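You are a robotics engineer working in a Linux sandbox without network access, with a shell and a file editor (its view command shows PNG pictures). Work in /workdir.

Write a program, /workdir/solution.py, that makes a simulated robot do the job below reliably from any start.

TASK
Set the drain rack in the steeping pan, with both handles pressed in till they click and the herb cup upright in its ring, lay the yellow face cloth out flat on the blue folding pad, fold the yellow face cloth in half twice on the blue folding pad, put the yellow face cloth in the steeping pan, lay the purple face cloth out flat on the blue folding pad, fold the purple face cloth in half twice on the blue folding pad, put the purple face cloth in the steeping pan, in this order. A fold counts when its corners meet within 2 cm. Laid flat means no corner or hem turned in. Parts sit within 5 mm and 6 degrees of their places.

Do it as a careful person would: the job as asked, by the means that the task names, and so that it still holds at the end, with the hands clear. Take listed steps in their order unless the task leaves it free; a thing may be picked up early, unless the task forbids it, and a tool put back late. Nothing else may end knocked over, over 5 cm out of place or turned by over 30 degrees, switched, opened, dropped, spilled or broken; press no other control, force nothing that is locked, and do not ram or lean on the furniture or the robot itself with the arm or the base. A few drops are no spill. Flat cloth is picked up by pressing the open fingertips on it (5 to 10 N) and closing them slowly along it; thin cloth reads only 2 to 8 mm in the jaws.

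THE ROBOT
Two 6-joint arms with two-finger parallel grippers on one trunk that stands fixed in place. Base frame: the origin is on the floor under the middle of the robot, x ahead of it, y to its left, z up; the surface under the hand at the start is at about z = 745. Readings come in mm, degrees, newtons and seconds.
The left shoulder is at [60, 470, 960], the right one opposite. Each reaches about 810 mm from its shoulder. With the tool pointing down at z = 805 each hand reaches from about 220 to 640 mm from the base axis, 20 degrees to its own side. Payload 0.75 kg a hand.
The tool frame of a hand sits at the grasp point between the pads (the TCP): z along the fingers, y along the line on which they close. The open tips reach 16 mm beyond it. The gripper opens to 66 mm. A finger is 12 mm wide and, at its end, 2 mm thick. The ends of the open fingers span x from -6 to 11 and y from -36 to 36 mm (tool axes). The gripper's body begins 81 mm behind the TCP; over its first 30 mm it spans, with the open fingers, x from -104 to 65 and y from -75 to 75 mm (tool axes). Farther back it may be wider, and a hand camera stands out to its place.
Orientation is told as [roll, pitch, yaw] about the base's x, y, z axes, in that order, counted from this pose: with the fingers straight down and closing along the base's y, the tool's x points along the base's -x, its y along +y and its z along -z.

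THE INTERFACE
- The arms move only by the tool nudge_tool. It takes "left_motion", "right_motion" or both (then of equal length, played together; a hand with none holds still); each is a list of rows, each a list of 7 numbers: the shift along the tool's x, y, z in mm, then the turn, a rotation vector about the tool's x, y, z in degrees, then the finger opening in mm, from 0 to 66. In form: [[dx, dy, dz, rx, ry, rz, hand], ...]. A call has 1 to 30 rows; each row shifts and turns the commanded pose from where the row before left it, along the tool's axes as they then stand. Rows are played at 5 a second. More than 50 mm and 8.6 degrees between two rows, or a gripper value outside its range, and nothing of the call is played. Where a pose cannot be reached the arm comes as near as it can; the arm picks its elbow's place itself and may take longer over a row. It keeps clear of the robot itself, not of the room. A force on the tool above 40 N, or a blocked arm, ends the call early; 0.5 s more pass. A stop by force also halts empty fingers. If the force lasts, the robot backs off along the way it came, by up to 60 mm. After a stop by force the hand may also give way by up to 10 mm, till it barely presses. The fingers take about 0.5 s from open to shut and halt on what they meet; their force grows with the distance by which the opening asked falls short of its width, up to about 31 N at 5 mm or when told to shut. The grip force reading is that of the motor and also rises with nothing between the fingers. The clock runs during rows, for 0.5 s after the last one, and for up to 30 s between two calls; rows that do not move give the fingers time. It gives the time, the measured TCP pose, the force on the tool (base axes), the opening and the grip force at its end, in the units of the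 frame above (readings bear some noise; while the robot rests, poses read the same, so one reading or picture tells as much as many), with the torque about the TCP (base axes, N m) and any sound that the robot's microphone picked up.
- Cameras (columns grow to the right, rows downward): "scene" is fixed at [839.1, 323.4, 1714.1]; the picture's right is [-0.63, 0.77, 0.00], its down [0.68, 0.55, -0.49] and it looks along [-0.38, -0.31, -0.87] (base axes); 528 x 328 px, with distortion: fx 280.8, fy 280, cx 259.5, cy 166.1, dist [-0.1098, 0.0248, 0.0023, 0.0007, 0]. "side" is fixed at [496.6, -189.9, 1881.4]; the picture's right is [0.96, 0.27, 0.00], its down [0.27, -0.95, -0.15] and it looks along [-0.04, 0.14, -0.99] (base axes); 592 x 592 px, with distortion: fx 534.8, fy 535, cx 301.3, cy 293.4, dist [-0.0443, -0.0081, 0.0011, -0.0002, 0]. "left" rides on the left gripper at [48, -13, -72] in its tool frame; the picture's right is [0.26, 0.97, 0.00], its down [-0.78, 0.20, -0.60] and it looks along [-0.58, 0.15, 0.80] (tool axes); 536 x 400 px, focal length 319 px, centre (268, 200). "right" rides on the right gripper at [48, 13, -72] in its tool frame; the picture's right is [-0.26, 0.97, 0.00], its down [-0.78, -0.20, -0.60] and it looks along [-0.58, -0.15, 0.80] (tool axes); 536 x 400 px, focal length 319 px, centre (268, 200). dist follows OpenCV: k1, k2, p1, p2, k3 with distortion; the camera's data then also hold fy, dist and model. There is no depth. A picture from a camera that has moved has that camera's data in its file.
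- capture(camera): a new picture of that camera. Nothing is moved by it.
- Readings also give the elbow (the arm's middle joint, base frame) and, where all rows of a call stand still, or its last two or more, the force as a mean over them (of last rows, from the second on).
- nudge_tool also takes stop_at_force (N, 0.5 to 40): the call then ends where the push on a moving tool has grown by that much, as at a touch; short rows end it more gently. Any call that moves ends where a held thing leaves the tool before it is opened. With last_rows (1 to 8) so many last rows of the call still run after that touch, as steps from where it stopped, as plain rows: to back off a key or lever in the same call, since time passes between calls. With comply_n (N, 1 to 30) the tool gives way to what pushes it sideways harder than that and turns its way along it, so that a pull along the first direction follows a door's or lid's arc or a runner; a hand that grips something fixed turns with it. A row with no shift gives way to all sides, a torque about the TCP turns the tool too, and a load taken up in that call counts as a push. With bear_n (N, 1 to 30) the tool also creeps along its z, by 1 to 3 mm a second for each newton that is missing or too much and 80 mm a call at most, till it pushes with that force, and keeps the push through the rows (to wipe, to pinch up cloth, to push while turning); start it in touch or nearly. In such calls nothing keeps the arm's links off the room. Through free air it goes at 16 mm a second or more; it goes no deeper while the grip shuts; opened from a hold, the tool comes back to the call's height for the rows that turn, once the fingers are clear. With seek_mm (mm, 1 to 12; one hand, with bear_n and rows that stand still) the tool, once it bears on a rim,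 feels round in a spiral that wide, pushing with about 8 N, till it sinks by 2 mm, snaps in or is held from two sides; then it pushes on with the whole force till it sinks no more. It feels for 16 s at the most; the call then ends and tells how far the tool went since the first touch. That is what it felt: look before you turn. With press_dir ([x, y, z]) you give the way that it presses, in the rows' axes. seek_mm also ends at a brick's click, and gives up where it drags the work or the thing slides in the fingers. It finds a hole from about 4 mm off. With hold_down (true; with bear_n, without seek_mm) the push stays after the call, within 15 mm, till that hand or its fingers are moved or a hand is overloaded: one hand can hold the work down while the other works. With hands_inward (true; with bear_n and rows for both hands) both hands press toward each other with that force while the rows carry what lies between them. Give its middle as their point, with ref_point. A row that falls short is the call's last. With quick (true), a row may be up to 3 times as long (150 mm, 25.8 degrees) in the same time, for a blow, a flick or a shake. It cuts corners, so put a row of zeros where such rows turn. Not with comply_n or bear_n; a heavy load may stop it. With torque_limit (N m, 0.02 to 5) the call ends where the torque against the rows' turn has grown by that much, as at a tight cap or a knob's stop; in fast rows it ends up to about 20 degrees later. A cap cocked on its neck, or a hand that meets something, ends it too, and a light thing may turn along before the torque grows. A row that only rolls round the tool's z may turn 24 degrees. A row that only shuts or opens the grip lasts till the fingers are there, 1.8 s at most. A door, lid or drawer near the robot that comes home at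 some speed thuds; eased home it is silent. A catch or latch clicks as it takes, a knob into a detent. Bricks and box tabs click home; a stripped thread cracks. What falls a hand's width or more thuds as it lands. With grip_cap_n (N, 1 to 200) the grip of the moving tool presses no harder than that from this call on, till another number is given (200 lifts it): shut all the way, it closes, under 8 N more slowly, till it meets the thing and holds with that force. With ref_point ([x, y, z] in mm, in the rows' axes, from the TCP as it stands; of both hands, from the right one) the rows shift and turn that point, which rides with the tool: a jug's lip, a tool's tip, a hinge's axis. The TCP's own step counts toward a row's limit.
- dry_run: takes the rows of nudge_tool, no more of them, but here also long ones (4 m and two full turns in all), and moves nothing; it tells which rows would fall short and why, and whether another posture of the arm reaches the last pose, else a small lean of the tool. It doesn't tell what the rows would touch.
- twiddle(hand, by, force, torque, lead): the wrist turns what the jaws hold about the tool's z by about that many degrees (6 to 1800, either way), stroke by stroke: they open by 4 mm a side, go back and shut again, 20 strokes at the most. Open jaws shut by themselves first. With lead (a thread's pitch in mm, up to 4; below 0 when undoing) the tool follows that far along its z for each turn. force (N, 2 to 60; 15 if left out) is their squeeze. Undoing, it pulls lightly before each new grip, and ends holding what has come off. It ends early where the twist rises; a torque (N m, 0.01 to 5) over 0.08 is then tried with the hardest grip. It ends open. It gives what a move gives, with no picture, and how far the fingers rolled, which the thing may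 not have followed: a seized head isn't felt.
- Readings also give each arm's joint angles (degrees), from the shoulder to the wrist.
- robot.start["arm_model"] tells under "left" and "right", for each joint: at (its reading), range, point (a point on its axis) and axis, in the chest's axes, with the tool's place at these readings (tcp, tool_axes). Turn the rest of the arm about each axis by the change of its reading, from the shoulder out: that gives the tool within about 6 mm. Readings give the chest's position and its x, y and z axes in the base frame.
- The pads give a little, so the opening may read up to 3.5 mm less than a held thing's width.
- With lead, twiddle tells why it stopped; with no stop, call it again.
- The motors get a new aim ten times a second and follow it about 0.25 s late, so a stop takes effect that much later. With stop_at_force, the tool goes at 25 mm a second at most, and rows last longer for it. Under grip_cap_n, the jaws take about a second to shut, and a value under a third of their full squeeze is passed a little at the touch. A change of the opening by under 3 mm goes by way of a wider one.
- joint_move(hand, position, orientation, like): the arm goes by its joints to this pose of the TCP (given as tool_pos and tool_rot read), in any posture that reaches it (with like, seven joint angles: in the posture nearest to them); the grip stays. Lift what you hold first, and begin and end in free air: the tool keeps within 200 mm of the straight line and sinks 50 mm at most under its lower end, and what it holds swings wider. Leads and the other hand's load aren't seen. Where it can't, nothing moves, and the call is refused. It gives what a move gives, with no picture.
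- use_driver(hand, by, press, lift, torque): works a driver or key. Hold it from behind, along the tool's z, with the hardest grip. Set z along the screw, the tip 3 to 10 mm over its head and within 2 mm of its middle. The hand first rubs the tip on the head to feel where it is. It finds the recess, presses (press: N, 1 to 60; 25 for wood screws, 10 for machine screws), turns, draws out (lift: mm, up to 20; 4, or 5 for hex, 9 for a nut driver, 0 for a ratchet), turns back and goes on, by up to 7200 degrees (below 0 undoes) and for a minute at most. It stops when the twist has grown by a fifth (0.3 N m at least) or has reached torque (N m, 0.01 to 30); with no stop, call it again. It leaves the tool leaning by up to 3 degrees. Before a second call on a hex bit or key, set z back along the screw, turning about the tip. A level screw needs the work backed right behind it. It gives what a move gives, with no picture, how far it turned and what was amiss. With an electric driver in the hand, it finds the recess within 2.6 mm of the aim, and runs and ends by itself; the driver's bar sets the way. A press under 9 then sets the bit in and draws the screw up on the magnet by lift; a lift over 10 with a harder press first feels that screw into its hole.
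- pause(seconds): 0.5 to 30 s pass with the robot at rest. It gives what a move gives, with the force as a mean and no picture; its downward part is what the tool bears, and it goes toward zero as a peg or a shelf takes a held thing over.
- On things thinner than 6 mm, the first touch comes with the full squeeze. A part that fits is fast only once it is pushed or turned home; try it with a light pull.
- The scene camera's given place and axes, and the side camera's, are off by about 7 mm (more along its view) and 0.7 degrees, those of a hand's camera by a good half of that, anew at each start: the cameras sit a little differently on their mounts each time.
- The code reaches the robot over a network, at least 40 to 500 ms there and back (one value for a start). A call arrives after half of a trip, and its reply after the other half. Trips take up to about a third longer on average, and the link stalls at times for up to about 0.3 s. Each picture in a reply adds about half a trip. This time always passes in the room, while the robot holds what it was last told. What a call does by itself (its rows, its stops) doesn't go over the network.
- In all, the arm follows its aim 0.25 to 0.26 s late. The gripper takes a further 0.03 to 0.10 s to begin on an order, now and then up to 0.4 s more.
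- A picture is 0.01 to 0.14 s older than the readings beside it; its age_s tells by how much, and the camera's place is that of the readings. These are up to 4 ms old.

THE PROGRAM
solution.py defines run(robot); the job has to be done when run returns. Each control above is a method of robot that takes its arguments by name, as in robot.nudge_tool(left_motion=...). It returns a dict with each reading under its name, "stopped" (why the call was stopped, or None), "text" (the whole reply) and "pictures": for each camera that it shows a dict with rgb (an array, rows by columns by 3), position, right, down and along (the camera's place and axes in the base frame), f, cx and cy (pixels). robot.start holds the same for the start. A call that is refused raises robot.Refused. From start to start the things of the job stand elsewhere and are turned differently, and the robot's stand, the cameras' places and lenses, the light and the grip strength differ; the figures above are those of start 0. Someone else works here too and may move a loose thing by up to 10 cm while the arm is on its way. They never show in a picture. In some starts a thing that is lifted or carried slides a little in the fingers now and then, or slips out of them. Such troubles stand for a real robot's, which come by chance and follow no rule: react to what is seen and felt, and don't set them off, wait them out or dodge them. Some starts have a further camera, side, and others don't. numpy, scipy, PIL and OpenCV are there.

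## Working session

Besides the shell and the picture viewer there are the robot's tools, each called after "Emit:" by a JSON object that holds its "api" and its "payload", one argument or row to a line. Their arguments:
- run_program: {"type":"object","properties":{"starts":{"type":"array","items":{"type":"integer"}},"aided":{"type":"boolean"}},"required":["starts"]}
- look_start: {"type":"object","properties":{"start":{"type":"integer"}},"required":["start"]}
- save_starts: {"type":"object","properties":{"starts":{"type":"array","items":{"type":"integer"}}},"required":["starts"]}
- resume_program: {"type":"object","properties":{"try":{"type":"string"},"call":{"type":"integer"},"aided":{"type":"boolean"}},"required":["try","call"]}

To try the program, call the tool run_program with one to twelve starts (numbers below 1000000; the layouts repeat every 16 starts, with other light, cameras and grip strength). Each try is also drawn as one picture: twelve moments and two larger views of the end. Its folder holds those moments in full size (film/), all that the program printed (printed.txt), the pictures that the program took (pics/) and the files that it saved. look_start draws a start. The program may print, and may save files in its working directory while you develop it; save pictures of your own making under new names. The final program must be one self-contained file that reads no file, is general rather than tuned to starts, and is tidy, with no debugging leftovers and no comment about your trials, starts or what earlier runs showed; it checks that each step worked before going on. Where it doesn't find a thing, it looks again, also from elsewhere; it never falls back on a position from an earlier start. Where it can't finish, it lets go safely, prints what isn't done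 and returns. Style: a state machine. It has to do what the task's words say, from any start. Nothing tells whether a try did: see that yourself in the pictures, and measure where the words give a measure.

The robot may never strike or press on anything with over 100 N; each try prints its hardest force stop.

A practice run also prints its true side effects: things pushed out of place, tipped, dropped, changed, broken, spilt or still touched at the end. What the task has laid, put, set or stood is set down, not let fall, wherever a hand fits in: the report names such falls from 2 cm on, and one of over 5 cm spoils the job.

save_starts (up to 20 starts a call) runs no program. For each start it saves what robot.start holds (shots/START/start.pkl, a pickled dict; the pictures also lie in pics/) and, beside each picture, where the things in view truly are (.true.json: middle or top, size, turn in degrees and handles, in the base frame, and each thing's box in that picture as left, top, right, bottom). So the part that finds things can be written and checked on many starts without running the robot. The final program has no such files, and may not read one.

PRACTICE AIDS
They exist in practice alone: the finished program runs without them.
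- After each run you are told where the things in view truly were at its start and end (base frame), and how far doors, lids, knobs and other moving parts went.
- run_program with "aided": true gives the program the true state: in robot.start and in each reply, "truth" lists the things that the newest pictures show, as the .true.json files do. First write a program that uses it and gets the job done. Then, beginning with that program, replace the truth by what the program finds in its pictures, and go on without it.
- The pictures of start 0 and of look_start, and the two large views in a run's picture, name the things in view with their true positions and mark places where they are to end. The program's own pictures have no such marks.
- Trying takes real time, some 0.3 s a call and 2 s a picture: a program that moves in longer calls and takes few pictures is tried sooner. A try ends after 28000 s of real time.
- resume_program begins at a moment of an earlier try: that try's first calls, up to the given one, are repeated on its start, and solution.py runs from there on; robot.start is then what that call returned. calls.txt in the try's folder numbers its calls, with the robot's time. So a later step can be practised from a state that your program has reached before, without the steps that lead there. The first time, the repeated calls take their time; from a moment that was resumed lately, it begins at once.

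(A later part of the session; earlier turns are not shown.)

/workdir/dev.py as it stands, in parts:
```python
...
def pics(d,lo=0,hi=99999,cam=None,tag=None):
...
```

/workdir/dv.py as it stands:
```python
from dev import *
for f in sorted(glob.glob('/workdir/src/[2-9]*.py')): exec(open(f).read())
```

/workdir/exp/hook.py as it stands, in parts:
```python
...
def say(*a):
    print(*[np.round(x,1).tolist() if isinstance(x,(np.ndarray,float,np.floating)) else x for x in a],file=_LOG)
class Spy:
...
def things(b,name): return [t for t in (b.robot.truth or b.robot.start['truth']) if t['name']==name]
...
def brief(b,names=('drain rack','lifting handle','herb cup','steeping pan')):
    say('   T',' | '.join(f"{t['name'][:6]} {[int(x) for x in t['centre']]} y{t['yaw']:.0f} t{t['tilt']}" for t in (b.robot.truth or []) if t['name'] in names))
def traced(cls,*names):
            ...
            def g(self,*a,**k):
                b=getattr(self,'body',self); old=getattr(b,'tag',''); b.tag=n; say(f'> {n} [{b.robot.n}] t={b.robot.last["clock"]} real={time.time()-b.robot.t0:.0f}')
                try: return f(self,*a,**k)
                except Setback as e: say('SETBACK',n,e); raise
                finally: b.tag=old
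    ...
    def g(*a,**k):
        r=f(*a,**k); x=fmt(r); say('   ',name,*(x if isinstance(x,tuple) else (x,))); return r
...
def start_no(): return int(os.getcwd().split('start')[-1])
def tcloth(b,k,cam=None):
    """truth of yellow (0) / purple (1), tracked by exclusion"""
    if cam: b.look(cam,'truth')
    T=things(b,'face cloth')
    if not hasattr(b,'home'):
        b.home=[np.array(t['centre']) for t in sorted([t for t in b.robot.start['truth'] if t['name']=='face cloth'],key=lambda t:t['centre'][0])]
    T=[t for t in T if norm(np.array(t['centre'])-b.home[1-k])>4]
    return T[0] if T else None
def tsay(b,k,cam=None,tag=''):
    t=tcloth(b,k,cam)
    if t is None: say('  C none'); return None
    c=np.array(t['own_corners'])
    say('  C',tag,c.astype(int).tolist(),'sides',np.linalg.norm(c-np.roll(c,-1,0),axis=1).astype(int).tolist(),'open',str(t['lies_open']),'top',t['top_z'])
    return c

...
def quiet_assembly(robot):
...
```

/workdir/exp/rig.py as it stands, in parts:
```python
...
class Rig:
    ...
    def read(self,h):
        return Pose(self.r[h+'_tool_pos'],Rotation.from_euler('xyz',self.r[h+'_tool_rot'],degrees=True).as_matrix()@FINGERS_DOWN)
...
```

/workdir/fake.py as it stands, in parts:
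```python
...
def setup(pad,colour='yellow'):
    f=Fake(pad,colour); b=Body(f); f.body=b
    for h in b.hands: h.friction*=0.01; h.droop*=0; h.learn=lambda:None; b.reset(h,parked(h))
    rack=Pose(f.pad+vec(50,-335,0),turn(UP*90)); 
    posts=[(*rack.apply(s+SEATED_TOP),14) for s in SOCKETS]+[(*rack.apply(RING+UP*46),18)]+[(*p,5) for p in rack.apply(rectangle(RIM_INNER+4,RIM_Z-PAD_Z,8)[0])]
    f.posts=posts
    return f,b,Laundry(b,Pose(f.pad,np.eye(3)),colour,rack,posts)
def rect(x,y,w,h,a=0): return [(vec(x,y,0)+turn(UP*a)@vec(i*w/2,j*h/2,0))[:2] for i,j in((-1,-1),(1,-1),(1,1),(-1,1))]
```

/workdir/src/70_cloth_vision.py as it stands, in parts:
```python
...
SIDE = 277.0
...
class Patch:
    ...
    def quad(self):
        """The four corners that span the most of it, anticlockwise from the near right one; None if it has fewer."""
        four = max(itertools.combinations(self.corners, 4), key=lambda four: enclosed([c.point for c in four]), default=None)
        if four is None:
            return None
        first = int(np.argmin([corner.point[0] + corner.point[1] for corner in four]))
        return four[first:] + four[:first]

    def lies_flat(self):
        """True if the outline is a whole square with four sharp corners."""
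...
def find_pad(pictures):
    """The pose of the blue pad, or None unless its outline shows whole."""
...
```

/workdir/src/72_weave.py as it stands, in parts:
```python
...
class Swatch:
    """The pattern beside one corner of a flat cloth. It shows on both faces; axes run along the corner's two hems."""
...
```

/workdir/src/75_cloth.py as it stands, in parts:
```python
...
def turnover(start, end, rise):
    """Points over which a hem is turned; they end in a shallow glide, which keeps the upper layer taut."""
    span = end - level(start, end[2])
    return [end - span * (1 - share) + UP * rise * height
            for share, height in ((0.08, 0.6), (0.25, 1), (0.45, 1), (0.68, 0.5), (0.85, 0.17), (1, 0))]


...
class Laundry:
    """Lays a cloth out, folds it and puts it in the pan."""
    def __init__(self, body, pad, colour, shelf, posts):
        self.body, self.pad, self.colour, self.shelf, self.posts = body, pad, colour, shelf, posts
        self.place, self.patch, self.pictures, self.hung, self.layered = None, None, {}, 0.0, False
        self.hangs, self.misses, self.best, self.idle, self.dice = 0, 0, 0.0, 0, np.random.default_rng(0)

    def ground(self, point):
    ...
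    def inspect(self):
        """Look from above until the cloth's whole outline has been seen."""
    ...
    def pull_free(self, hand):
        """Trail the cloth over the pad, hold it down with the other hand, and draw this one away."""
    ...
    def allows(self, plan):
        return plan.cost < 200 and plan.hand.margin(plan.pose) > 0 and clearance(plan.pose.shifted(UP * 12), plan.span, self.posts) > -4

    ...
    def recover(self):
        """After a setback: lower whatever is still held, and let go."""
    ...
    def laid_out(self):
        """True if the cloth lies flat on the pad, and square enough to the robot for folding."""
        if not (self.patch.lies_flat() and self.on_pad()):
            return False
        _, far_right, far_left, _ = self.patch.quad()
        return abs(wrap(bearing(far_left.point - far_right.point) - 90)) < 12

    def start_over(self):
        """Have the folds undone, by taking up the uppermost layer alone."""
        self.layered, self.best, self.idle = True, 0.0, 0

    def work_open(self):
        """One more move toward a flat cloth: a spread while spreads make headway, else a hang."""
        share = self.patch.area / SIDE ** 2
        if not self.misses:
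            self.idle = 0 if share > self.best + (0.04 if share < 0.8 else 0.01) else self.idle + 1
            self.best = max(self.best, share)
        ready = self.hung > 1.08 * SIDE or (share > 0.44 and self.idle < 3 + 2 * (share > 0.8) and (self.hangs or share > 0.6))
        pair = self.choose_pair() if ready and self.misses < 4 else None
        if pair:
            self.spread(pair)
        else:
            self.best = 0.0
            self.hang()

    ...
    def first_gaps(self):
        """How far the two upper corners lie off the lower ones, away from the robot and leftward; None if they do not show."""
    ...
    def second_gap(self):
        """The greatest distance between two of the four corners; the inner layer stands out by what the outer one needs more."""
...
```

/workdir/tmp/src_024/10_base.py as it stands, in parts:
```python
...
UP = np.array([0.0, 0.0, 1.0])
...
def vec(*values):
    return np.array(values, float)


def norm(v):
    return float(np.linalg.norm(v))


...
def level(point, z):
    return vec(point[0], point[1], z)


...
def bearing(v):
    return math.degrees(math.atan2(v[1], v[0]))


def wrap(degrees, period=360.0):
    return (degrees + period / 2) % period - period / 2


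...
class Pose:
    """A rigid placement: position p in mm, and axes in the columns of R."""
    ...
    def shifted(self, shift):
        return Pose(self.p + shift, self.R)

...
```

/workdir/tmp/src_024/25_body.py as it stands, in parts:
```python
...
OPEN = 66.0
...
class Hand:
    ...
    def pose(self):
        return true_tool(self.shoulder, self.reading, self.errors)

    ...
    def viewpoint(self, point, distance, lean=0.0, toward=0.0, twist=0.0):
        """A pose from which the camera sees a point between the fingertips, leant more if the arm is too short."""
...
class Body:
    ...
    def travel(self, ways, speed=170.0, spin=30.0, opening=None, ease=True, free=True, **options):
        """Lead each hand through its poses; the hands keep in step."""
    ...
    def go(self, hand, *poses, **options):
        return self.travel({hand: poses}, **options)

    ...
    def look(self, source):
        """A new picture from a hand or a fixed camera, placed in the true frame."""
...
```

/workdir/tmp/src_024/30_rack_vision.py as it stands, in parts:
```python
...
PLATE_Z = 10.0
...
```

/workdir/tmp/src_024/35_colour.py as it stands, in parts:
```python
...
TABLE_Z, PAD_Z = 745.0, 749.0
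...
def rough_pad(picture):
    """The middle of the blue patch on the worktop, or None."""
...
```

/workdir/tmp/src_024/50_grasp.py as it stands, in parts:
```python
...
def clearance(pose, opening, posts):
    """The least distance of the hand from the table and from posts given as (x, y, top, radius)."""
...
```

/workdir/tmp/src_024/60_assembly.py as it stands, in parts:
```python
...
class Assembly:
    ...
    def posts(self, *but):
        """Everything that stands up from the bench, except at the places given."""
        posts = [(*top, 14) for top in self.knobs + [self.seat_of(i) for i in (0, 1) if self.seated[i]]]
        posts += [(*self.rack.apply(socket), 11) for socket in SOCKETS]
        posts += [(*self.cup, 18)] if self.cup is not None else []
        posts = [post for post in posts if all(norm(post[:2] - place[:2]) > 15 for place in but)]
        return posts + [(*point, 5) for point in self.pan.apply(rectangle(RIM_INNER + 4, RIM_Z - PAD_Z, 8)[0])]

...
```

```bash
cd /workdir; cat src/60_assembly.py
```

```text
# ---------------------------------------------------------------- the rack, its handles and the cup

PIN_LENGTH, RING_DEPTH = 18.0, 12.0
SEATED_TOP = UP * (HANDLE_LENGTH - PIN_LENGTH)
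KNOB_MIDDLE = UP * -9.0
CARRY_Z = 852.0
PECKS = np.array([(0, 0), (0, 0), (0, 2), (0, -2), (2.5, 0), (-2.5, 0), (2.5, 2.5), (-2.5, -2.5), (2.5, -2.5), (-2.5, 2.5),
                  (5, 0), (-5, 0)]) @ np.eye(2, 3)
DIP = ((9, 4, -5, -10, 52), (9, 4, -5, -10, 31), (9, 4, 2, -10, 30), (9, 2, 1.5, -8, 18), (9, 0, 0, 3, 12),
       (3, 0, 0, 2, 6), (0, 0, 0, 0, -3))
SURVEY_POINTS = ((330, -500), (330, -330), (350, -170), (370, 0), (520, -200), (520, -500))


class Setback(Exception):
    """A step did not work; the state machine looks again and retries."""


class Part:
    """What the hand needs to know of an upright round part."""

    def __init__(self, name, field, profiles, length, width, depth, press):
        self.name, self.field, self.profiles = name, field, profiles
        self.length, self.width, self.depth, self.press = length, width, depth, press

    def fit(self, pictures, top, reach):
        """The place of its top when it stands upright near a place, and how clearly it shows."""
        pose, score = fit_round([(picture, WORLD) for picture in pictures], self.field, self.profiles[:1],
                                Pose(top, np.eye(3)), (*reach, 0, 0))
        return pose.p, score

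    def in_hand(self, pictures, held):
        """Its pose in the hand: the one given, unless the pictures show that it has slid or swung."""
        views = [(picture, picture.tool) for picture in pictures]
        same = fit_round(views, self.field, self.profiles, held, (1.5, 1, 1.5, 1.5, 2))[1]
        other, score = fit_round(views, self.field, self.profiles, held, (8, 1.5, 10, 2, 45))
        return other if score > 1.15 * same + 0.02 else held


HANDLE = Part("handle", blackness, (KNOB, *SHANK), HANDLE_LENGTH, 28.0, PIN_LENGTH, 18.0)
HERB_CUP = Part("herb cup", greenness, (CUP,), CUP_HEIGHT, 36.0, RING_DEPTH, 2.0)


class Assembly:
    """Sets the rack in the pan and fits its parts, all with the right hand."""

    def __init__(self, body, rack):
        self.body, self.hand = body, body.right
        self.rack, self.pan, self.cup, self.knobs = rack, None, None, []
        self.seated, self.in_pan = [False, False], False
        self.ring_votes, self.decoys, self.taken_at = [], [], None

    def see_rack(self, picture, trust=5.0):
        seen = locate_rack(picture, self.rack.p[2], self.rack, trust)
        if seen is not None:
            self.rack = turned_like(seen, self.rack)
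            self.ring_votes.append([ring_relief(picture, pose) for pose in (self.rack, self.rack @ HALF_TURN)])
        return seen is not None

    def rack_stays(self, picture):
        """False if the holes that a near picture shows are not where the rack was seen."""
        seen = locate_rack(picture, self.rack.p[2], self.rack, 1000)
        return seen is None or np.abs(turned_like(seen, self.rack).apply(SOCKETS) - self.rack.apply(SOCKETS)).max(1).min() < 4

    def ring(self):
        here, there = np.nanmedian(np.vstack([self.ring_votes, np.zeros(2)]), 0)
        return (self.rack if here > there else self.rack @ HALF_TURN).apply(RING)

    def seat_of(self, index):
        return self.rack.apply(SOCKETS[index] + SEATED_TOP)

    def sits_in_pan(self):
        return norm((self.rack.p - self.pan.p)[:2]) < 12 and self.rack.p[2] < PAD_Z + 4 and self.rack.R[2, 2] > 0.9994

    def posts(self, *but):
        """Everything that stands up from the bench, except at the places given."""
        posts = [(*top, 14) for top in self.knobs + [self.seat_of(i) for i in (0, 1) if self.seated[i]]]
        posts += [(*self.rack.apply(socket), 11) for socket in SOCKETS]
        posts += [(*self.cup, 18)] if self.cup is not None else []
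        posts = [post for post in posts if all(norm(post[:2] - place[:2]) > 15 for place in but)]
        return posts + [(*point, 5) for point in self.pan.apply(rectangle(RIM_INNER + 4, RIM_Z - PAD_Z, 8)[0])]

    def view(self, point, distance=340.0, lean=-10.0, twist=0.0):
        hand = self.hand
        if hand.pose.p[2] < 900:
            self.body.go(hand, hand.pose.shifted(UP * (910 - hand.pose.p[2])), ease=False)
        self.body.go(hand, hand.viewpoint(point, distance, lean, 0, twist), speed=200, spin=36)
        return self.body.look(hand)

    def survey(self, shift=vec(0, 0)):
        """Look over the bench for the rack, the pan, the cup and the loose handles."""
        pictures = [self.view(vec(*(shift + point), 790)) for point in SURVEY_POINTS]
        if not any([self.see_rack(picture) for picture in pictures]):
            raise Setback("the rack was not seen")
        pan, clearness = spot_pan(pictures)
        if clearness < 0.25:
            raise Setback("the pan was not seen")
        self.pan = fit_pan(pictures, pan)[0]
        (cup, score), = spot_uprights(pictures, greenness, 18, 797, 1)
        self.cup = vec(*cup[:2], TABLE_Z + CUP_HEIGHT) if score > 0.35 else None
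        self.knobs = [level(place, TABLE_Z + HANDLE_LENGTH + 2) for place, score in spot_uprights(pictures, blackness, 14, 805, 8)
                      if score > 0.5 and (np.abs(self.rack.inverse().apply(place)[:2]) > RACK_HALF).any()
                      and all(norm((place - decoy)[:2]) > 10 for decoy in self.decoys[-3:])]
        self.knobs = self.knobs[:self.seated.count(False)]

    def take(self, part, top, target):
        """Pick a part up for a place; gives its top's pose in the hand, and the azimuth for that place."""
        body, hand, opening = self.body, self.hand, part.width + 22
        posts = self.posts(top, target)
        pictures = [self.view(top, 210, -18)]
        rough, (top, score) = top, part.fit(pictures, top, (12, 12, 0))
        if score < 0.25:
            self.decoys.append(rough)
            raise Setback(f"the {part.name} is no longer where it was seen")
        lean, take, put = plan_transfer(hand, top + KNOB_MIDDLE, target + KNOB_MIDDLE, opening, posts)
        R = tilted(take, lean)
        body.go(hand, gripping(top + UP * 60, R), gripping(top + UP * 28, R), opening=opening, speed=130)
        for stage in range(2):
            pictures.append(body.look(hand))
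            top = part.fit(pictures, top, (3, 3, 3.5 - stage))[0]
            if part.fit(pictures[-1:], top, (1, 1, 0))[1] < 0.2:
                raise Setback(f"the {part.name} was moved")
            if stage == 0:
                body.go(hand, gripping(top + KNOB_MIDDLE, R), speed=60)
                body.settle({hand: gripping(top + KNOB_MIDDLE, R)})
        body.grip([hand], 0, 1.0)
        if abs(hand.opening - part.width + 1.5) > 4:
            raise Setback(f"the {part.name} was missed")
        self.taken_at = hand.pose
        held = hand.pose.inverse() @ Pose(top, turn(UP * take))
        held.p[1] = 0
        return held, put

    def carry(self, part, *poses, **options):
        """Move with a part in the hand; a stop by force is tried once more, since a stretched arm reads its own friction."""
        stopped = self.body.go(self.hand, *poses, **options)
        if stopped and self.hand.opening > part.width - 7 and "left the tool" not in stopped:
            ahead = int(np.argmin([norm(pose.p - self.hand.pose.p) for pose in poses]))
            stopped = self.body.go(self.hand, *poses[ahead:], **dict(options, speed=50, spin=14))
        if stopped or self.hand.opening < part.width - 7:
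            raise Setback(f"the {part.name} slipped or met something")

    def let_go(self):
        """After a setback: put back what the hand still holds, open, and rise."""
        body, hand = self.body, self.hand
        if self.taken_at is not None:
            body.grip([hand], 0, 0.4)
            if hand.opening > 15:
                high = max(hand.pose.p[2], self.taken_at.p[2] + 85)
                body.go(hand, *[Pose(vec(*pose.p[:2], high), pose.R) for pose in (hand.pose, self.taken_at)], speed=100)
                body.go(hand, self.taken_at, speed=50, free=False)
        self.release(max(hand.opening, 28))

    def release(self, width):
        self.taken_at = None
        self.body.grip([self.hand], width + 20, 0.6)
        self.body.go(self.hand, self.hand.pose.shifted(UP * 60), speed=100)

    def insert(self, part, held, azimuth, mouth):
        """Set the foot of the part in the hand into an opening of the rack."""
        body, hand = self.body, self.hand

        def over(height, aside=np.zeros(3)):
            upright = Pose(mouth() + UP * (part.length + height), turn(UP * azimuth))
            return upright.shifted(upright.R @ aside) @ held.inverse()

        def sunk():
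            return over(0).p[2] - hand.pose.p[2]

        def lookout():
            sight = hand.mount.p + 330 * unit(TIP_MIDDLE - hand.mount.p)
            point = self.rack.p - over(0).R @ sight
            return Pose(level(point, max(point[2], over(CARRY_Z - mouth()[2]).p[2])), over(0).R)

        self.carry(part, Pose(level(hand.pose.p, lookout().p[2]), hand.pose.R), lookout(), speed=130)
        pictures = [body.look(hand)]
        self.see_rack(pictures[0])
        self.carry(part, over(CARRY_Z - mouth()[2]), over(25), speed=110)
        body.heard = ""
        for aside in PECKS:
            pictures = [pictures[-1], body.look(hand)]
            if not self.rack_stays(pictures[-1]):
                raise Setback("the rack was moved")
            held = part.in_hand(pictures, held)
            self.carry(part, over(8, aside), speed=60, spin=14)
            body.settle({hand: over(8, aside)})
            body.go(hand, over(-10, aside), speed=18, free=False, ease=False)
            if 1.8 < sunk() < 6:
                body.go(hand, *[over(-11, aside + vec(0, side, 0)) for side in (2, -2, 0)], speed=8, free=False, ease=False)
            if sunk() >= 6:
                break
            self.carry(part, over(40), speed=60)
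            pictures.append(body.look(hand))
            self.carry(part, over(18), speed=60)
        else:
            raise Setback(f"the {part.name} did not find its hole")
        for lead in np.arange(min(part.press, 6), part.press + 1, 4):
            body.go(hand, over(-part.depth - lead, aside), speed=25, free=False, ease=False)
            if "snap" in body.heard:
                break
        body.go(hand, hand.pose, free=False)
        self.release(part.width)

    def press_on(self, top):
        """Push a knob down with the shut fingertips."""
        body, hand = self.body, self.hand
        R = hand.pose.R
        body.go(hand, Pose(top + UP * 15 - R @ TIP_MIDDLE, R), opening=0)
        for lead in (8, 14, 19):
            body.go(hand, Pose(top - UP * lead - R @ TIP_MIDDLE, R), speed=25, free=False, ease=False)
            if "snap" in body.heard:
                break
        body.go(hand, hand.pose.shifted(UP * 70), opening=OPEN)

    def fit_handle(self):
        if not self.knobs:
            raise Setback("no loose handle was seen")
        index = min((i for i in (0, 1) if not self.seated[i]), key=lambda i: norm(self.seat_of(i) - self.hand.shoulder))
        self.knobs.sort(key=lambda top: norm(top - self.rack.p))
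        self.seat_handle(index, *self.take(HANDLE, self.knobs.pop(0), self.seat_of(index)))

    def seat_handle(self, index, held, azimuth):
        self.insert(HANDLE, held, azimuth, lambda: self.rack.apply(SOCKETS[index]))
        if "snap" not in self.body.heard:
            self.press_on(self.seat_of(index))
        if "snap" not in self.body.heard:
            raise Setback("the handle did not click")
        self.seated[index] = True

    def fit_cup(self):
        if self.cup is None:
            raise Setback("the herb cup was not seen")
        self.insert(HERB_CUP, *self.take(HERB_CUP, self.cup, self.ring() + UP * (CUP_HEIGHT - RING_DEPTH)), self.ring)
        self.cup = self.ring() + UP * (CUP_HEIGHT - RING_DEPTH)

    def plan_carry(self, index):
        """A grasp on a seated handle that closes along the rack, in the rack's frame, and the rack's pose in the pan."""
        hand, knob = self.hand, SOCKETS[index] + SEATED_TOP + KNOB_MIDDLE
        posts = self.posts(self.seat_of(index))
        plans = []
        for home in (self.pan, self.pan @ HALF_TURN):
            for azimuth in (0, 180):
                for skew in (-10, 0, 10):
                    for lean in range(-10, 56, 5):
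                        grasp = gripping(knob, tilted(azimuth + skew, lean))
                        score = merit(hand, self.rack @ grasp, 48, posts, 10) + merit(hand, home @ grasp, 48, posts, 90)
                        plans.append((score - 0.1 * abs(lean) - 0.5 * abs(skew), len(plans), grasp, home))
        return max(plans)[2:]

    def set_rack(self):
        """Carry the rack by one handle, and dip it into the pan far corner first."""
        body, hand, index = self.body, self.hand, self.seated.index(True)
        views = [self.view(self.pan.apply(vec(0, along, 40)), 330, -20, twist) for along, twist in ((-50, 20), (50, -20))]
        self.pan, clearness = fit_pan(views, self.pan)
        if clearness < 0.2:
            raise Setback("the pan is no longer where it was seen")
        if not self.see_rack(self.view((self.rack.p + self.seat_of(index)) / 2, 300, 0)):
            raise Setback("the rack is no longer where it was seen")
        grasp, home = self.plan_carry(index)
        body.go(hand, (self.rack @ grasp).shifted(UP * 100), (self.rack @ grasp).shifted(UP * 30), opening=48)
        knob, score = HANDLE.fit([body.look(hand)], self.seat_of(index), (5, 5, 0))
        if score < 0.3:
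            raise Setback("the rack was moved")
        self.rack = self.rack.shifted(knob - self.seat_of(index))
        body.go(hand, self.rack @ grasp, speed=60)
        body.settle({hand: self.rack @ grasp})
        body.grip([hand], 0, 1.0)
        self.taken_at, grasp = hand.pose, self.rack.inverse() @ hand.pose
        body.heard = ""
        self.carry(HANDLE, hand.pose.shifted(UP * 25), speed=30, ease=False)
        if "pop" not in body.heard:
            raised = Pose(level(self.rack.p, PAD_Z + 85), turn(UP * bearing(self.rack.R[:, 0])))
            self.carry(HANDLE, raised @ grasp, home.shifted(UP * 85) @ grasp, speed=90, spin=22)
        if "pop" in body.heard:
            self.seated[index], azimuth = False, bearing(np.cross(self.taken_at.R[:, 1], UP))
            self.seat_handle(index, self.taken_at.inverse() @ Pose(self.seat_of(index), turn(UP * azimuth)), azimuth)
            raise Setback("the handle came out of the rack and was pressed in again")
        self.rack = hand.pose @ grasp.inverse()
        knob = self.seat_of(index)
        if self.see_rack(body.look(hand), trust=100) and norm(self.seat_of(index) - knob) < 9:
            self.rack = self.rack.shifted((knob - self.seat_of(index)) * (0.5, 0.5, 1))
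            grasp = self.rack.inverse() @ hand.pose
        far, way = 1 - 2 * index, []
        corner = vec(RACK_HALF[0], far * RACK_HALF[1], 6)
        for pitch, roll, aside, ahead, height in DIP:
            R = turn([-far * pitch, 0, 0]) @ turn([0, roll, 0])
            way.append(home @ Pose(corner + vec(aside, far * ahead, height) - R @ corner, R) @ grasp)
        self.carry(HANDLE, way[0], speed=70, spin=14)
        self.carry(HANDLE, *way[1:], speed=30, spin=7, free=False, ease=False)
        self.rack = hand.pose @ grasp.inverse()
        self.release(HANDLE.width)
        if not self.see_rack(self.view(self.rack.p, 300, -15)) or not self.sits_in_pan():
            raise Setback("the rack does not sit in the pan")
        self.pan, self.in_pan = self.rack, True
```

```bash
cd /workdir; cat > tmp/t1.py <<'E'
from dv import *
for s in(48,50,53):
  P=pics(f'024_start{s}',100,260,tag='open')
  for p in P[:4]: print(s,p.n,[(k,np.round(t['centre']).tolist()) for k,t in enumerate(p.e['truth']) if t['name']=='face cloth'])
print([t for t in P[0].e['truth'] if t['name']=='face cloth'][0])
E
timeout 200 ./py tmp/t1.py; cat ex.sh
```

```text
48 136 [(4, [409.0, 358.0, 769.0]), (7, [676.0, 386.0, 767.0])]
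48 138 [(4, [409.0, 358.0, 769.0]), (7, [676.0, 386.0, 767.0])]
48 151 [(4, [438.0, 125.0, 761.0]), (7, [676.0, 386.0, 767.0])]
48 152 [(4, [438.0, 125.0, 761.0]), (7, [676.0, 386.0, 767.0])]
50 128 [(4, [320.0, 406.0, 769.0]), (7, [538.0, 433.0, 767.0])]
50 130 [(4, [320.0, 406.0, 769.0]), (7, [538.0, 433.0, 767.0])]
50 143 [(4, [431.0, 132.0, 767.0]), (7, [538.0, 433.0, 767.0])]
50 144 [(4, [431.0, 132.0, 767.0]), (7, [538.0, 433.0, 767.0])]
53 148 [(4, [377.0, 390.0, 770.0]), (7, [692.0, 393.0, 765.0])]
53 150 [(4, [377.0, 390.0, 770.0]), (7, [692.0, 393.0, 765.0])]
53 152 [(4, [377.0, 390.0, 770.0]), (7, [692.0, 393.0, 765.0])]
53 165 [(4, [376.0, 393.0, 769.0]), (7, [406.0, 201.0, 757.0])]
{'name': 'face cloth', 'centre': [377.0, 390.0, 770.0], 'corners': [[301.0, 414.0, 776.0], [381.0, 292.0, 748.0], [476.0, 351.0, 751.0], [359.0, 481.0, 763.0]], 'top_z': 810.0, 'own_corners': [[334.0, 445.0, 748.0], [365.0, 339.0, 748.0], [476.0, 351.0, 751.0], [317.0, 459.0, 752.0]], 'lies_open': 0.26}
#!/bin/bash
cat src/[1-8]*.py exp/hook.py "$@" > solution.py; python3 -m py_compile solution.py; date
```

```bash
cd /workdir; python3 - <<'E'
p='exp/hook.py'; s=open(p).read()
a=s.index("def tcloth("); b=s.index("def tsay(")
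s=s[:a]+'''def tcloth(b,k,cam=None):
    """truth of yellow (0) / purple (1)"""
    if cam: b.look(cam,'truth')
    T=things(b,'face cloth')
    if not hasattr(b,'home'): b.home=[np.array(t['centre']) for t in b.robot.start['truth'] if t['name']=='face cloth']
    if len(T)==2:
        b.home=[np.array(t['centre']) for t in T]; return T[k]
    T=[t for t in T if norm(np.array(t['centre'])-b.home[1-k])>3]
    return T[0] if T else None
'''+s[b:]
open(p,'w').write(s)
E
cat > exp/ch.py <<'E'
import traceback
traced(Laundry,'hang','spread','fold_once','fold_twice','stow','recover','pull_free')
K={'yellow':0,'purple':1}
REC=[{}]
def rec(**k):
    REC[-1].update(k); pickle.dump(REC,open('rec.pkl','wb'))
def truth(W,tag,cam=None):
    b=W.body
    if cam: b.look(cam,tag)
    c=tsay(b,K[W.colour],None,tag); rec(**{tag:c,tag+'_n':b.robot.n}); return c
_pinch=Laundry.pinch
def pinch2(self,*plans):
    b=self.body; self.pressed={}
    try: _pinch(self,*plans)
    finally:
        for p in plans:
            h=p.hand
            if h in self.pressed: 
                say('  P',h.side[0],*(('corner',p.corner.point[:2].astype(int),int(p.corner.angle),'neat',int(10*p.corner.neatness),'hem',int(p.over_hem),'rel',int(wrap(p.azimuth+90-bearing(p.corner.outward),180)),'tab',int(p.tab)) if isinstance(p,CornerPinch) else ('scoop','skew',getattr(p,'skew',0),'roll',getattr(p,'roll',0))),'spot',p.spot[:2],'az',int(p.azimuth),'span',int(p.span),'lean',p.lean,'off',self.pressed[h][0],'F',self.pressed[h][1].round(),'shut',self.shut_at[h]-p.spot,'jaw',h.opening)
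                if b.tag in('fold_once','fold_twice','stow'): rec(**{b.tag+'_P'+h.side[0]:dict(skew=getattr(p,'skew',0),roll=getattr(p,'roll',0),shut=self.shut_at[h],spot=p.spot,jaw=h.opening,F=self.pressed[h][1],off=self.pressed[h][0])})
        if b.tag in('fold_once','fold_twice','stow'): truth(self,b.tag+'_pinched',plans[0].hand)
Laundry.pinch=pinch2
_lg=Laundry.let_go
def lg2(self,hands,*a):
    b=self.body
    if b.tag in('fold_once','fold_twice','stow','spread'):
        for h in hands:
            tilt=int(np.degrees(np.arccos(-h.pose.R[2,2])))
            say('  E',h.side[0],h.tips,'err',h.pose.p-h.goal.p,'F',h.force.round(),'way',int(norm(hands[h][0])),'tilt',tilt,h.opening)
            if b.tag!='spread': rec(**{b.tag+'_E'+h.side[0]:dict(tips=h.tips,err=h.pose.p-h.goal.p,tilt=tilt,jaw=h.opening)}); b.look(h,b.tag+' end')
        if b.tag!='spread': truth(self,b.tag+'_held')
    _lg(self,hands,*a)
Laundry.let_go=lg2
_find=Swatch.find
def find2(self,P,g,ax):
    r=_find(self,P,g,ax); say('  SW',round(self.score,2),r); REC[-1].setdefault('sw',[]).append((self.score,r,g))
    if CUR[0].body.tag=='fold_twice': truth(CUR[0],'mid')
    return r
Swatch.find=find2
CUR=[None]
_insp=Laundry.inspect
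def insp2(W):
    CUR[0]=W; b=W.body; p=_insp(W); q=p.quad()
    say(f'I [{b.robot.n}]',b.tag or '-','area',int(100*p.area/SIDE**2),'flat',p.lies_flat(),'unseen',len(p.unseen),q and [c.point[:2].astype(int).tolist() for c in q],q and [int(10*c.neatness) for c in q]); tsay(b,K[W.colour])
    return p
Laundry.inspect=insp2
def spread_of(c):
    D=np.linalg.norm(c[:,None,:2]-c[None,:,:2],axis=2); return int(D.max())
def insp(W,tag):
    b=W.body; b.tag=tag
    try: p=W.inspect()
    finally: b.tag=''
    t=tcloth(b,K[W.colour]); q=p.quad()
    rec(**{tag:t and np.array(t['own_corners']),tag+'_n':b.robot.n,tag+'_q':q and np.array([c.point for c in q]),tag+'_area':p.area/SIDE**2,tag+'_t':t})
    return p
def attempt(W,f,*a):
    try: f(*a); return True
    except Setback as e: W.recover(); return False
E
cat > exp/c8.py <<'E'
CHOICES=dict(f1_high=(16,19,22),f1_rise=(40,55),f1_aside=(-8,-12),f2_roll=(26,32,38),f2_high=(26,32),f2_share=(.3,.45),f2_rise=(45,60),st_share=(.25,.4),st_roll=(21,27),mode=((24,24),(5,5),(-20,5),(-20,24)))
def cycle(W,dice):
    b=W.body; v={k:c[dice.integers(len(c))] for k,c in CHOICES.items()}; v['st_carry'],v['st_lay']=v.pop('mode'); W.__dict__.update(v)
    REC.append(dict(v=v,colour=W.colour,start=start_no(),pad=W.pad.p,t0=time.time()-b.robot.t0)); say('== cloth',W.colour,v)
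    for m in range(12):
        try: insp(W,'open')
        except Setback as e: say('SB',e); continue
        if W.laid_out(): break
        attempt(W,W.work_open)
    else: say('NOT FLAT'); return False
    say('FLAT after',m); rec(moves=m)
    if not attempt(W,W.fold_once): return False
    insp(W,'fold1'); g=W.first_gaps(); say('  GAPS',g); rec(gaps=g,flat=[c for c in W.corners])
    if g is None or np.abs(g[:,0]).max()>22: return False
    if not attempt(W,W.fold_twice): return False
    insp(W,'fold2'); g=W.second_gap(); say('  GAP2',g); rec(gap2=g,stack=getattr(W,'stack',None),axes=W.axes)
    if g>40: return False
    rec(other0=np.array((tcloth(b,1-K[W.colour],'side') or {}).get('own_corners',0)))
    if not attempt(W,W.stow): return False
    insp(W,'stowed'); h=b.right; b.go(h,h.viewpoint(W.shelf.p,260,-15),speed=200,spin=36); b.look(h,'close3')
    rec(other1=np.array((tcloth(b,1-K[W.colour],'side') or {}).get('own_corners',0)),shelf=W.shelf.p); brief(b)
    return True
def run(robot):
    try:
        b,A=quiet_assembly(robot); b.tag=''
        rough=rough_pad(b.look('scene'))
        b.travel({h:[h.viewpoint(rough,520,12)] for h in b.hands},speed=220,spin=38,opening=OPEN)
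        pad=find_pad([b.look(h) for h in b.hands]); say('pad',pad and pad.p); pad=pad or Pose(rough,np.eye(3))
        dice=np.random.default_rng(start_no()); now=lambda:time.time()-b.robot.t0
        for colour,below,until in(('yellow',0,1650),('purple',24,2650)):
            W=Laundry(b,pad,colour,Pose(level(A.rack.p,PAD_Z+PLATE_Z+below),A.rack.R),A.posts())
            while now()<3100:
                try: done=cycle(W,dice)
                except Setback as e: say('SB',e); W.recover(); done=False
                except Exception: say(traceback.format_exc()[-500:]); W.recover(); done=False
                if now()>until and (done or colour=='purple'): break
                W.start_over()
    except Exception: say(traceback.format_exc()[-700:])
E
cat > tmp/f2.py <<'E'
from fake import *
import time,dv
op=Laundry.pinch
def pp(self,*pl): self.desc+=' '.join(f"az{p.azimuth:.0f} ln{p.lean} sk{getattr(p,'skew','')} r{getattr(p,'roll','')}" for p in pl); op(self,*pl)
Laundry.pinch=pp
ol=Laundry.let_go
def ll(self,ex,*a): self.desc+=' tilt'+str([int(np.degrees(np.arccos(-h.pose.R[2,2]))) for h in ex]); ol(self,ex,*a)
Laundry.let_go=ll
Swatch.find=lambda s,P,g,ax:g
for pad in((495,5),(445,55),(445,-95)):
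    f,b,W=setup(pad); px,py=pad; my=py+np.clip(15-py,0,25); nx=np.clip(300,px-169,px-155); W.shelf=W.shelf.shifted(UP*10)
    def do(name,poly,fn):
        f.poly=poly; W.place=vec(*np.mean(poly,0),749); W.desc=''; n=f.n
        try: W.inspect(); t1=f.t; f.stat={}; t=time.time(); fn()
        except Setback as e: print('SETBACK',e)
        print(pad,name,f'{f.t-t1:.0f}s',W.desc,{k:(v[0],v[1]-n) for k,v in f.stat.items()})
    do('fold1',rect(nx+137,my,275,275,0),W.fold_once); W.first_gaps()
    W.start_over(); do('peel1',rect(nx+69,my,137,275,0),W.work_open)
    W.f2_roll=38; do('fold2',rect(nx+69,my,137,275,0),W.fold_twice); W.second_gap()
    W.start_over(); do('peel2',rect(nx+69,-15,137,140,0),W.work_open)
    for W.st_carry,W.st_lay,W.st_share in((-20,5,.25),(24,24,.4)): do('stow',rect(nx+69,-15,137,140,0),W.stow)
    W.start_over(); do('peel3',rect(px+50,py-335,137,140,0),W.work_open)
    for h in b.hands: do('pull',rect(nx+69,-15,137,140,0),lambda:W.pull_free(h))
E
timeout 550 ./py tmp/f2.py
```

```text
(495, 5) fold1 23s az-60 ln36 sk30 r12.0 az50 ln36 sk40 r12.0 tilt[19, 19] {'gap': (75, 10), 'margin': (0, 11), 'clear': (-5, 7)}
(495, 5) peel1 31s az-81 ln36 sk r tilt[19] {'gap': (116, 2), 'margin': (-6, 12), 'clear': (-7, 7)}
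(495, 5) fold2 28s az0 ln12 sk r tilt[22] {'gap': (151, 2), 'margin': (-7, 12), 'clear': (-4, 6)}
(495, 5) peel2 30s az-89 ln24 sk r tilt[19] {'gap': (120, 2), 'margin': (-6, 13), 'clear': (-6, 7)}
(495, 5) stow 28s az-0 ln12 sk r tilt[12] {'gap': (144, 2), 'margin': (-5, 7), 'clear': (1, 6)}
(495, 5) stow 27s az-0 ln12 sk r tilt[26] {'gap': (144, 2), 'margin': (-3, 7), 'clear': (1, 6)}
(495, 5) peel3 29s az5 ln12 sk r tilt[40] {'gap': (157, 13), 'margin': (-3, 13), 'clear': (-8, 4)}
(495, 5) pull 23s  {'gap': (39, 4), 'margin': (-13, 3), 'clear': (-11, 8)}
(495, 5) pull 23s  {'gap': (39, 4), 'margin': (-13, 3), 'clear': (-11, 8)}
(445, 55) fold1 24s az-85 ln36 sk5 r12.0 az60 ln36 sk30 r12.0 tilt[19, 20] {'gap': (73, 10), 'margin': (-6, 11), 'clear': (-5, 7)}
(445, 55) peel1 30s az-92 ln20 sk r tilt[19] {'gap': (99, 2), 'margin': (-12, 13), 'clear': (-6, 7)}
(445, 55) fold2 28s az0 ln12 sk r tilt[22] {'gap': (137, 2), 'margin': (-10, 12), 'clear': (-4, 6)}
(445, 55) peel2 29s az-92 ln20 sk r tilt[19] {'gap': (99, 2), 'margin': (-13, 12), 'clear': (-6, 7)}
(445, 55) stow 28s az-0 ln12 sk r tilt[12] {'gap': (120, 2), 'margin': (-9, 6), 'clear': (1, 6)}
(445, 55) stow 26s az-0 ln12 sk r tilt[26] {'gap': (120, 2), 'margin': (-7, 6), 'clear': (1, 6)}
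(445, 55) peel3 28s az3 ln12 sk r tilt[38] {'gap': (130, 13), 'margin': (-12, 10), 'clear': (-11, 4)}
(445, 55) pull 23s  {'gap': (39, 4), 'margin': (-13, 3), 'clear': (-11, 8)}
(445, 55) pull 23s  {'gap': (39, 4), 'margin': (-13, 3), 'clear': (-11, 8)}
(445, -95) fold1 24s az-55 ln36 sk35 r12.0 az85 ln36 sk5 r12.0 tilt[19, 19] {'gap': (74, 10), 'margin': (-9, 10), 'clear': (-5, 7)}
(445, -95) peel1 31s az-66 ln36 sk r tilt[19] {'gap': (109, 2), 'margin': (-12, 10), 'clear': (-7, 7)}
(445, -95) fold2 29s az0 ln12 sk r tilt[22] {'gap': (130, 2), 'margin': (-10, 12), 'clear': (-4, 6)}
(445, -95) peel2 30s az-92 ln20 sk r tilt[19] {'gap': (99, 2), 'margin': (-12, 10), 'clear': (-6, 7)}
(445, -95) stow 29s az-0 ln12 sk r tilt[12] {'gap': (120, 2), 'margin': (-9, 6), 'clear': (1, 6)}
(445, -95) stow 28s az-0 ln12 sk r tilt[26] {'gap': (120, 2), 'margin': (-7, 6), 'clear': (1, 6)}
(445, -95) peel3 30s az0 ln12 sk r tilt[37] {'gap': (130, 13), 'margin': (-12, 10), 'clear': (-9, 4)}
(445, -95) pull 23s  {'gap': (39, 4), 'margin': (-13, 3), 'clear': (-11, 8)}
(445, -95) pull 23s  {'gap': (39, 4), 'margin': (-13, 3), 'clear': (-11, 8)}
```

```bash
cd /workdir; python3 - <<'E'
p='/workdir/src/75_cloth.py'; s=open(p).read()
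def rep(a,b):
    global s
    assert a in s,a
    s=s.replace(a,b)
rep("(self.hangs or share > 0.6))","(self.hangs or self.layered or share > 0.6))")
rep("clearance(plan.pose.shifted(UP * 12), plan.span, self.posts) > -4","clearance(plan.pose.shifted(UP * 12), plan.span, np.add(self.posts, (0, 0, 12, 0))) > -3")
open(p,'w').write(s)
E
timeout 550 ./py tmp/f2.py | grep -E "peel[13]|SETB|stow" | head -12; ./ex.sh exp/ch.py exp/c8.py
```

```text
(495, 5) peel1 23s az-85 ln12 sk r az87 ln12 sk r tilt[19, 19] {'gap': (37, 2), 'margin': (-1, 10), 'clear': (-6, 7)}
(495, 5) stow 28s az-0 ln12 sk r tilt[12] {'gap': (144, 2), 'margin': (-5, 7), 'clear': (1, 6)}
(495, 5) stow 27s az-0 ln12 sk r tilt[26] {'gap': (144, 2), 'margin': (-3, 7), 'clear': (1, 6)}
(495, 5) peel3 30s az-5 ln12 sk r tilt[40] {'gap': (171, 13), 'margin': (-3, 13), 'clear': (-6, 8)}
(445, 55) peel1 23s az-85 ln12 sk r az94 ln12 sk r tilt[19, 19] {'gap': (40, 3), 'margin': (-8, 11), 'clear': (-6, 7)}
(445, 55) stow 28s az-0 ln12 sk r tilt[12] {'gap': (120, 2), 'margin': (-9, 6), 'clear': (1, 6)}
(445, 55) stow 26s az-0 ln12 sk r tilt[26] {'gap': (120, 2), 'margin': (-7, 6), 'clear': (1, 6)}
(445, 55) peel3 30s az-7 ln12 sk r tilt[40] {'gap': (149, 13), 'margin': (-12, 10), 'clear': (-5, 8)}
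(445, -95) peel1 23s az-85 ln12 sk r az94 ln12 sk r tilt[19, 19] {'gap': (40, 3), 'margin': (-8, 10), 'clear': (-6, 7)}
(445, -95) stow 29s az-0 ln12 sk r tilt[12] {'gap': (120, 2), 'margin': (-9, 6), 'clear': (1, 6)}
(445, -95) stow 28s az-0 ln12 sk r tilt[26] {'gap': (120, 2), 'margin': (-7, 6), 'clear': (1, 6)}
(445, -95) peel3 32s az-10 ln12 sk r tilt[40] {'gap': (149, 13), 'margin': (-12, 10), 'clear': (1, 8)}
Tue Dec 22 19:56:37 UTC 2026
```

```bash
cd /workdir; sed -i "s/K\[W.colour\],'side')/K[W.colour],b.fixed[-1])/g" exp/c8.py; python3 - <<'E'
p='/workdir/src/75_cloth.py'; s=open(p).read()
a="        self.hangs, self.misses, self.best, self.idle, self.dice = 0, 0, 0.0, 0, np.random.default_rng(0)\n"
s=s.replace(a,a+"        self.dropped = pad.p\n"); open(p,'w').write(s)
E
./ex.sh exp/ch.py exp/c8.py
```

```text
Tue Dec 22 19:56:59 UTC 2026
```

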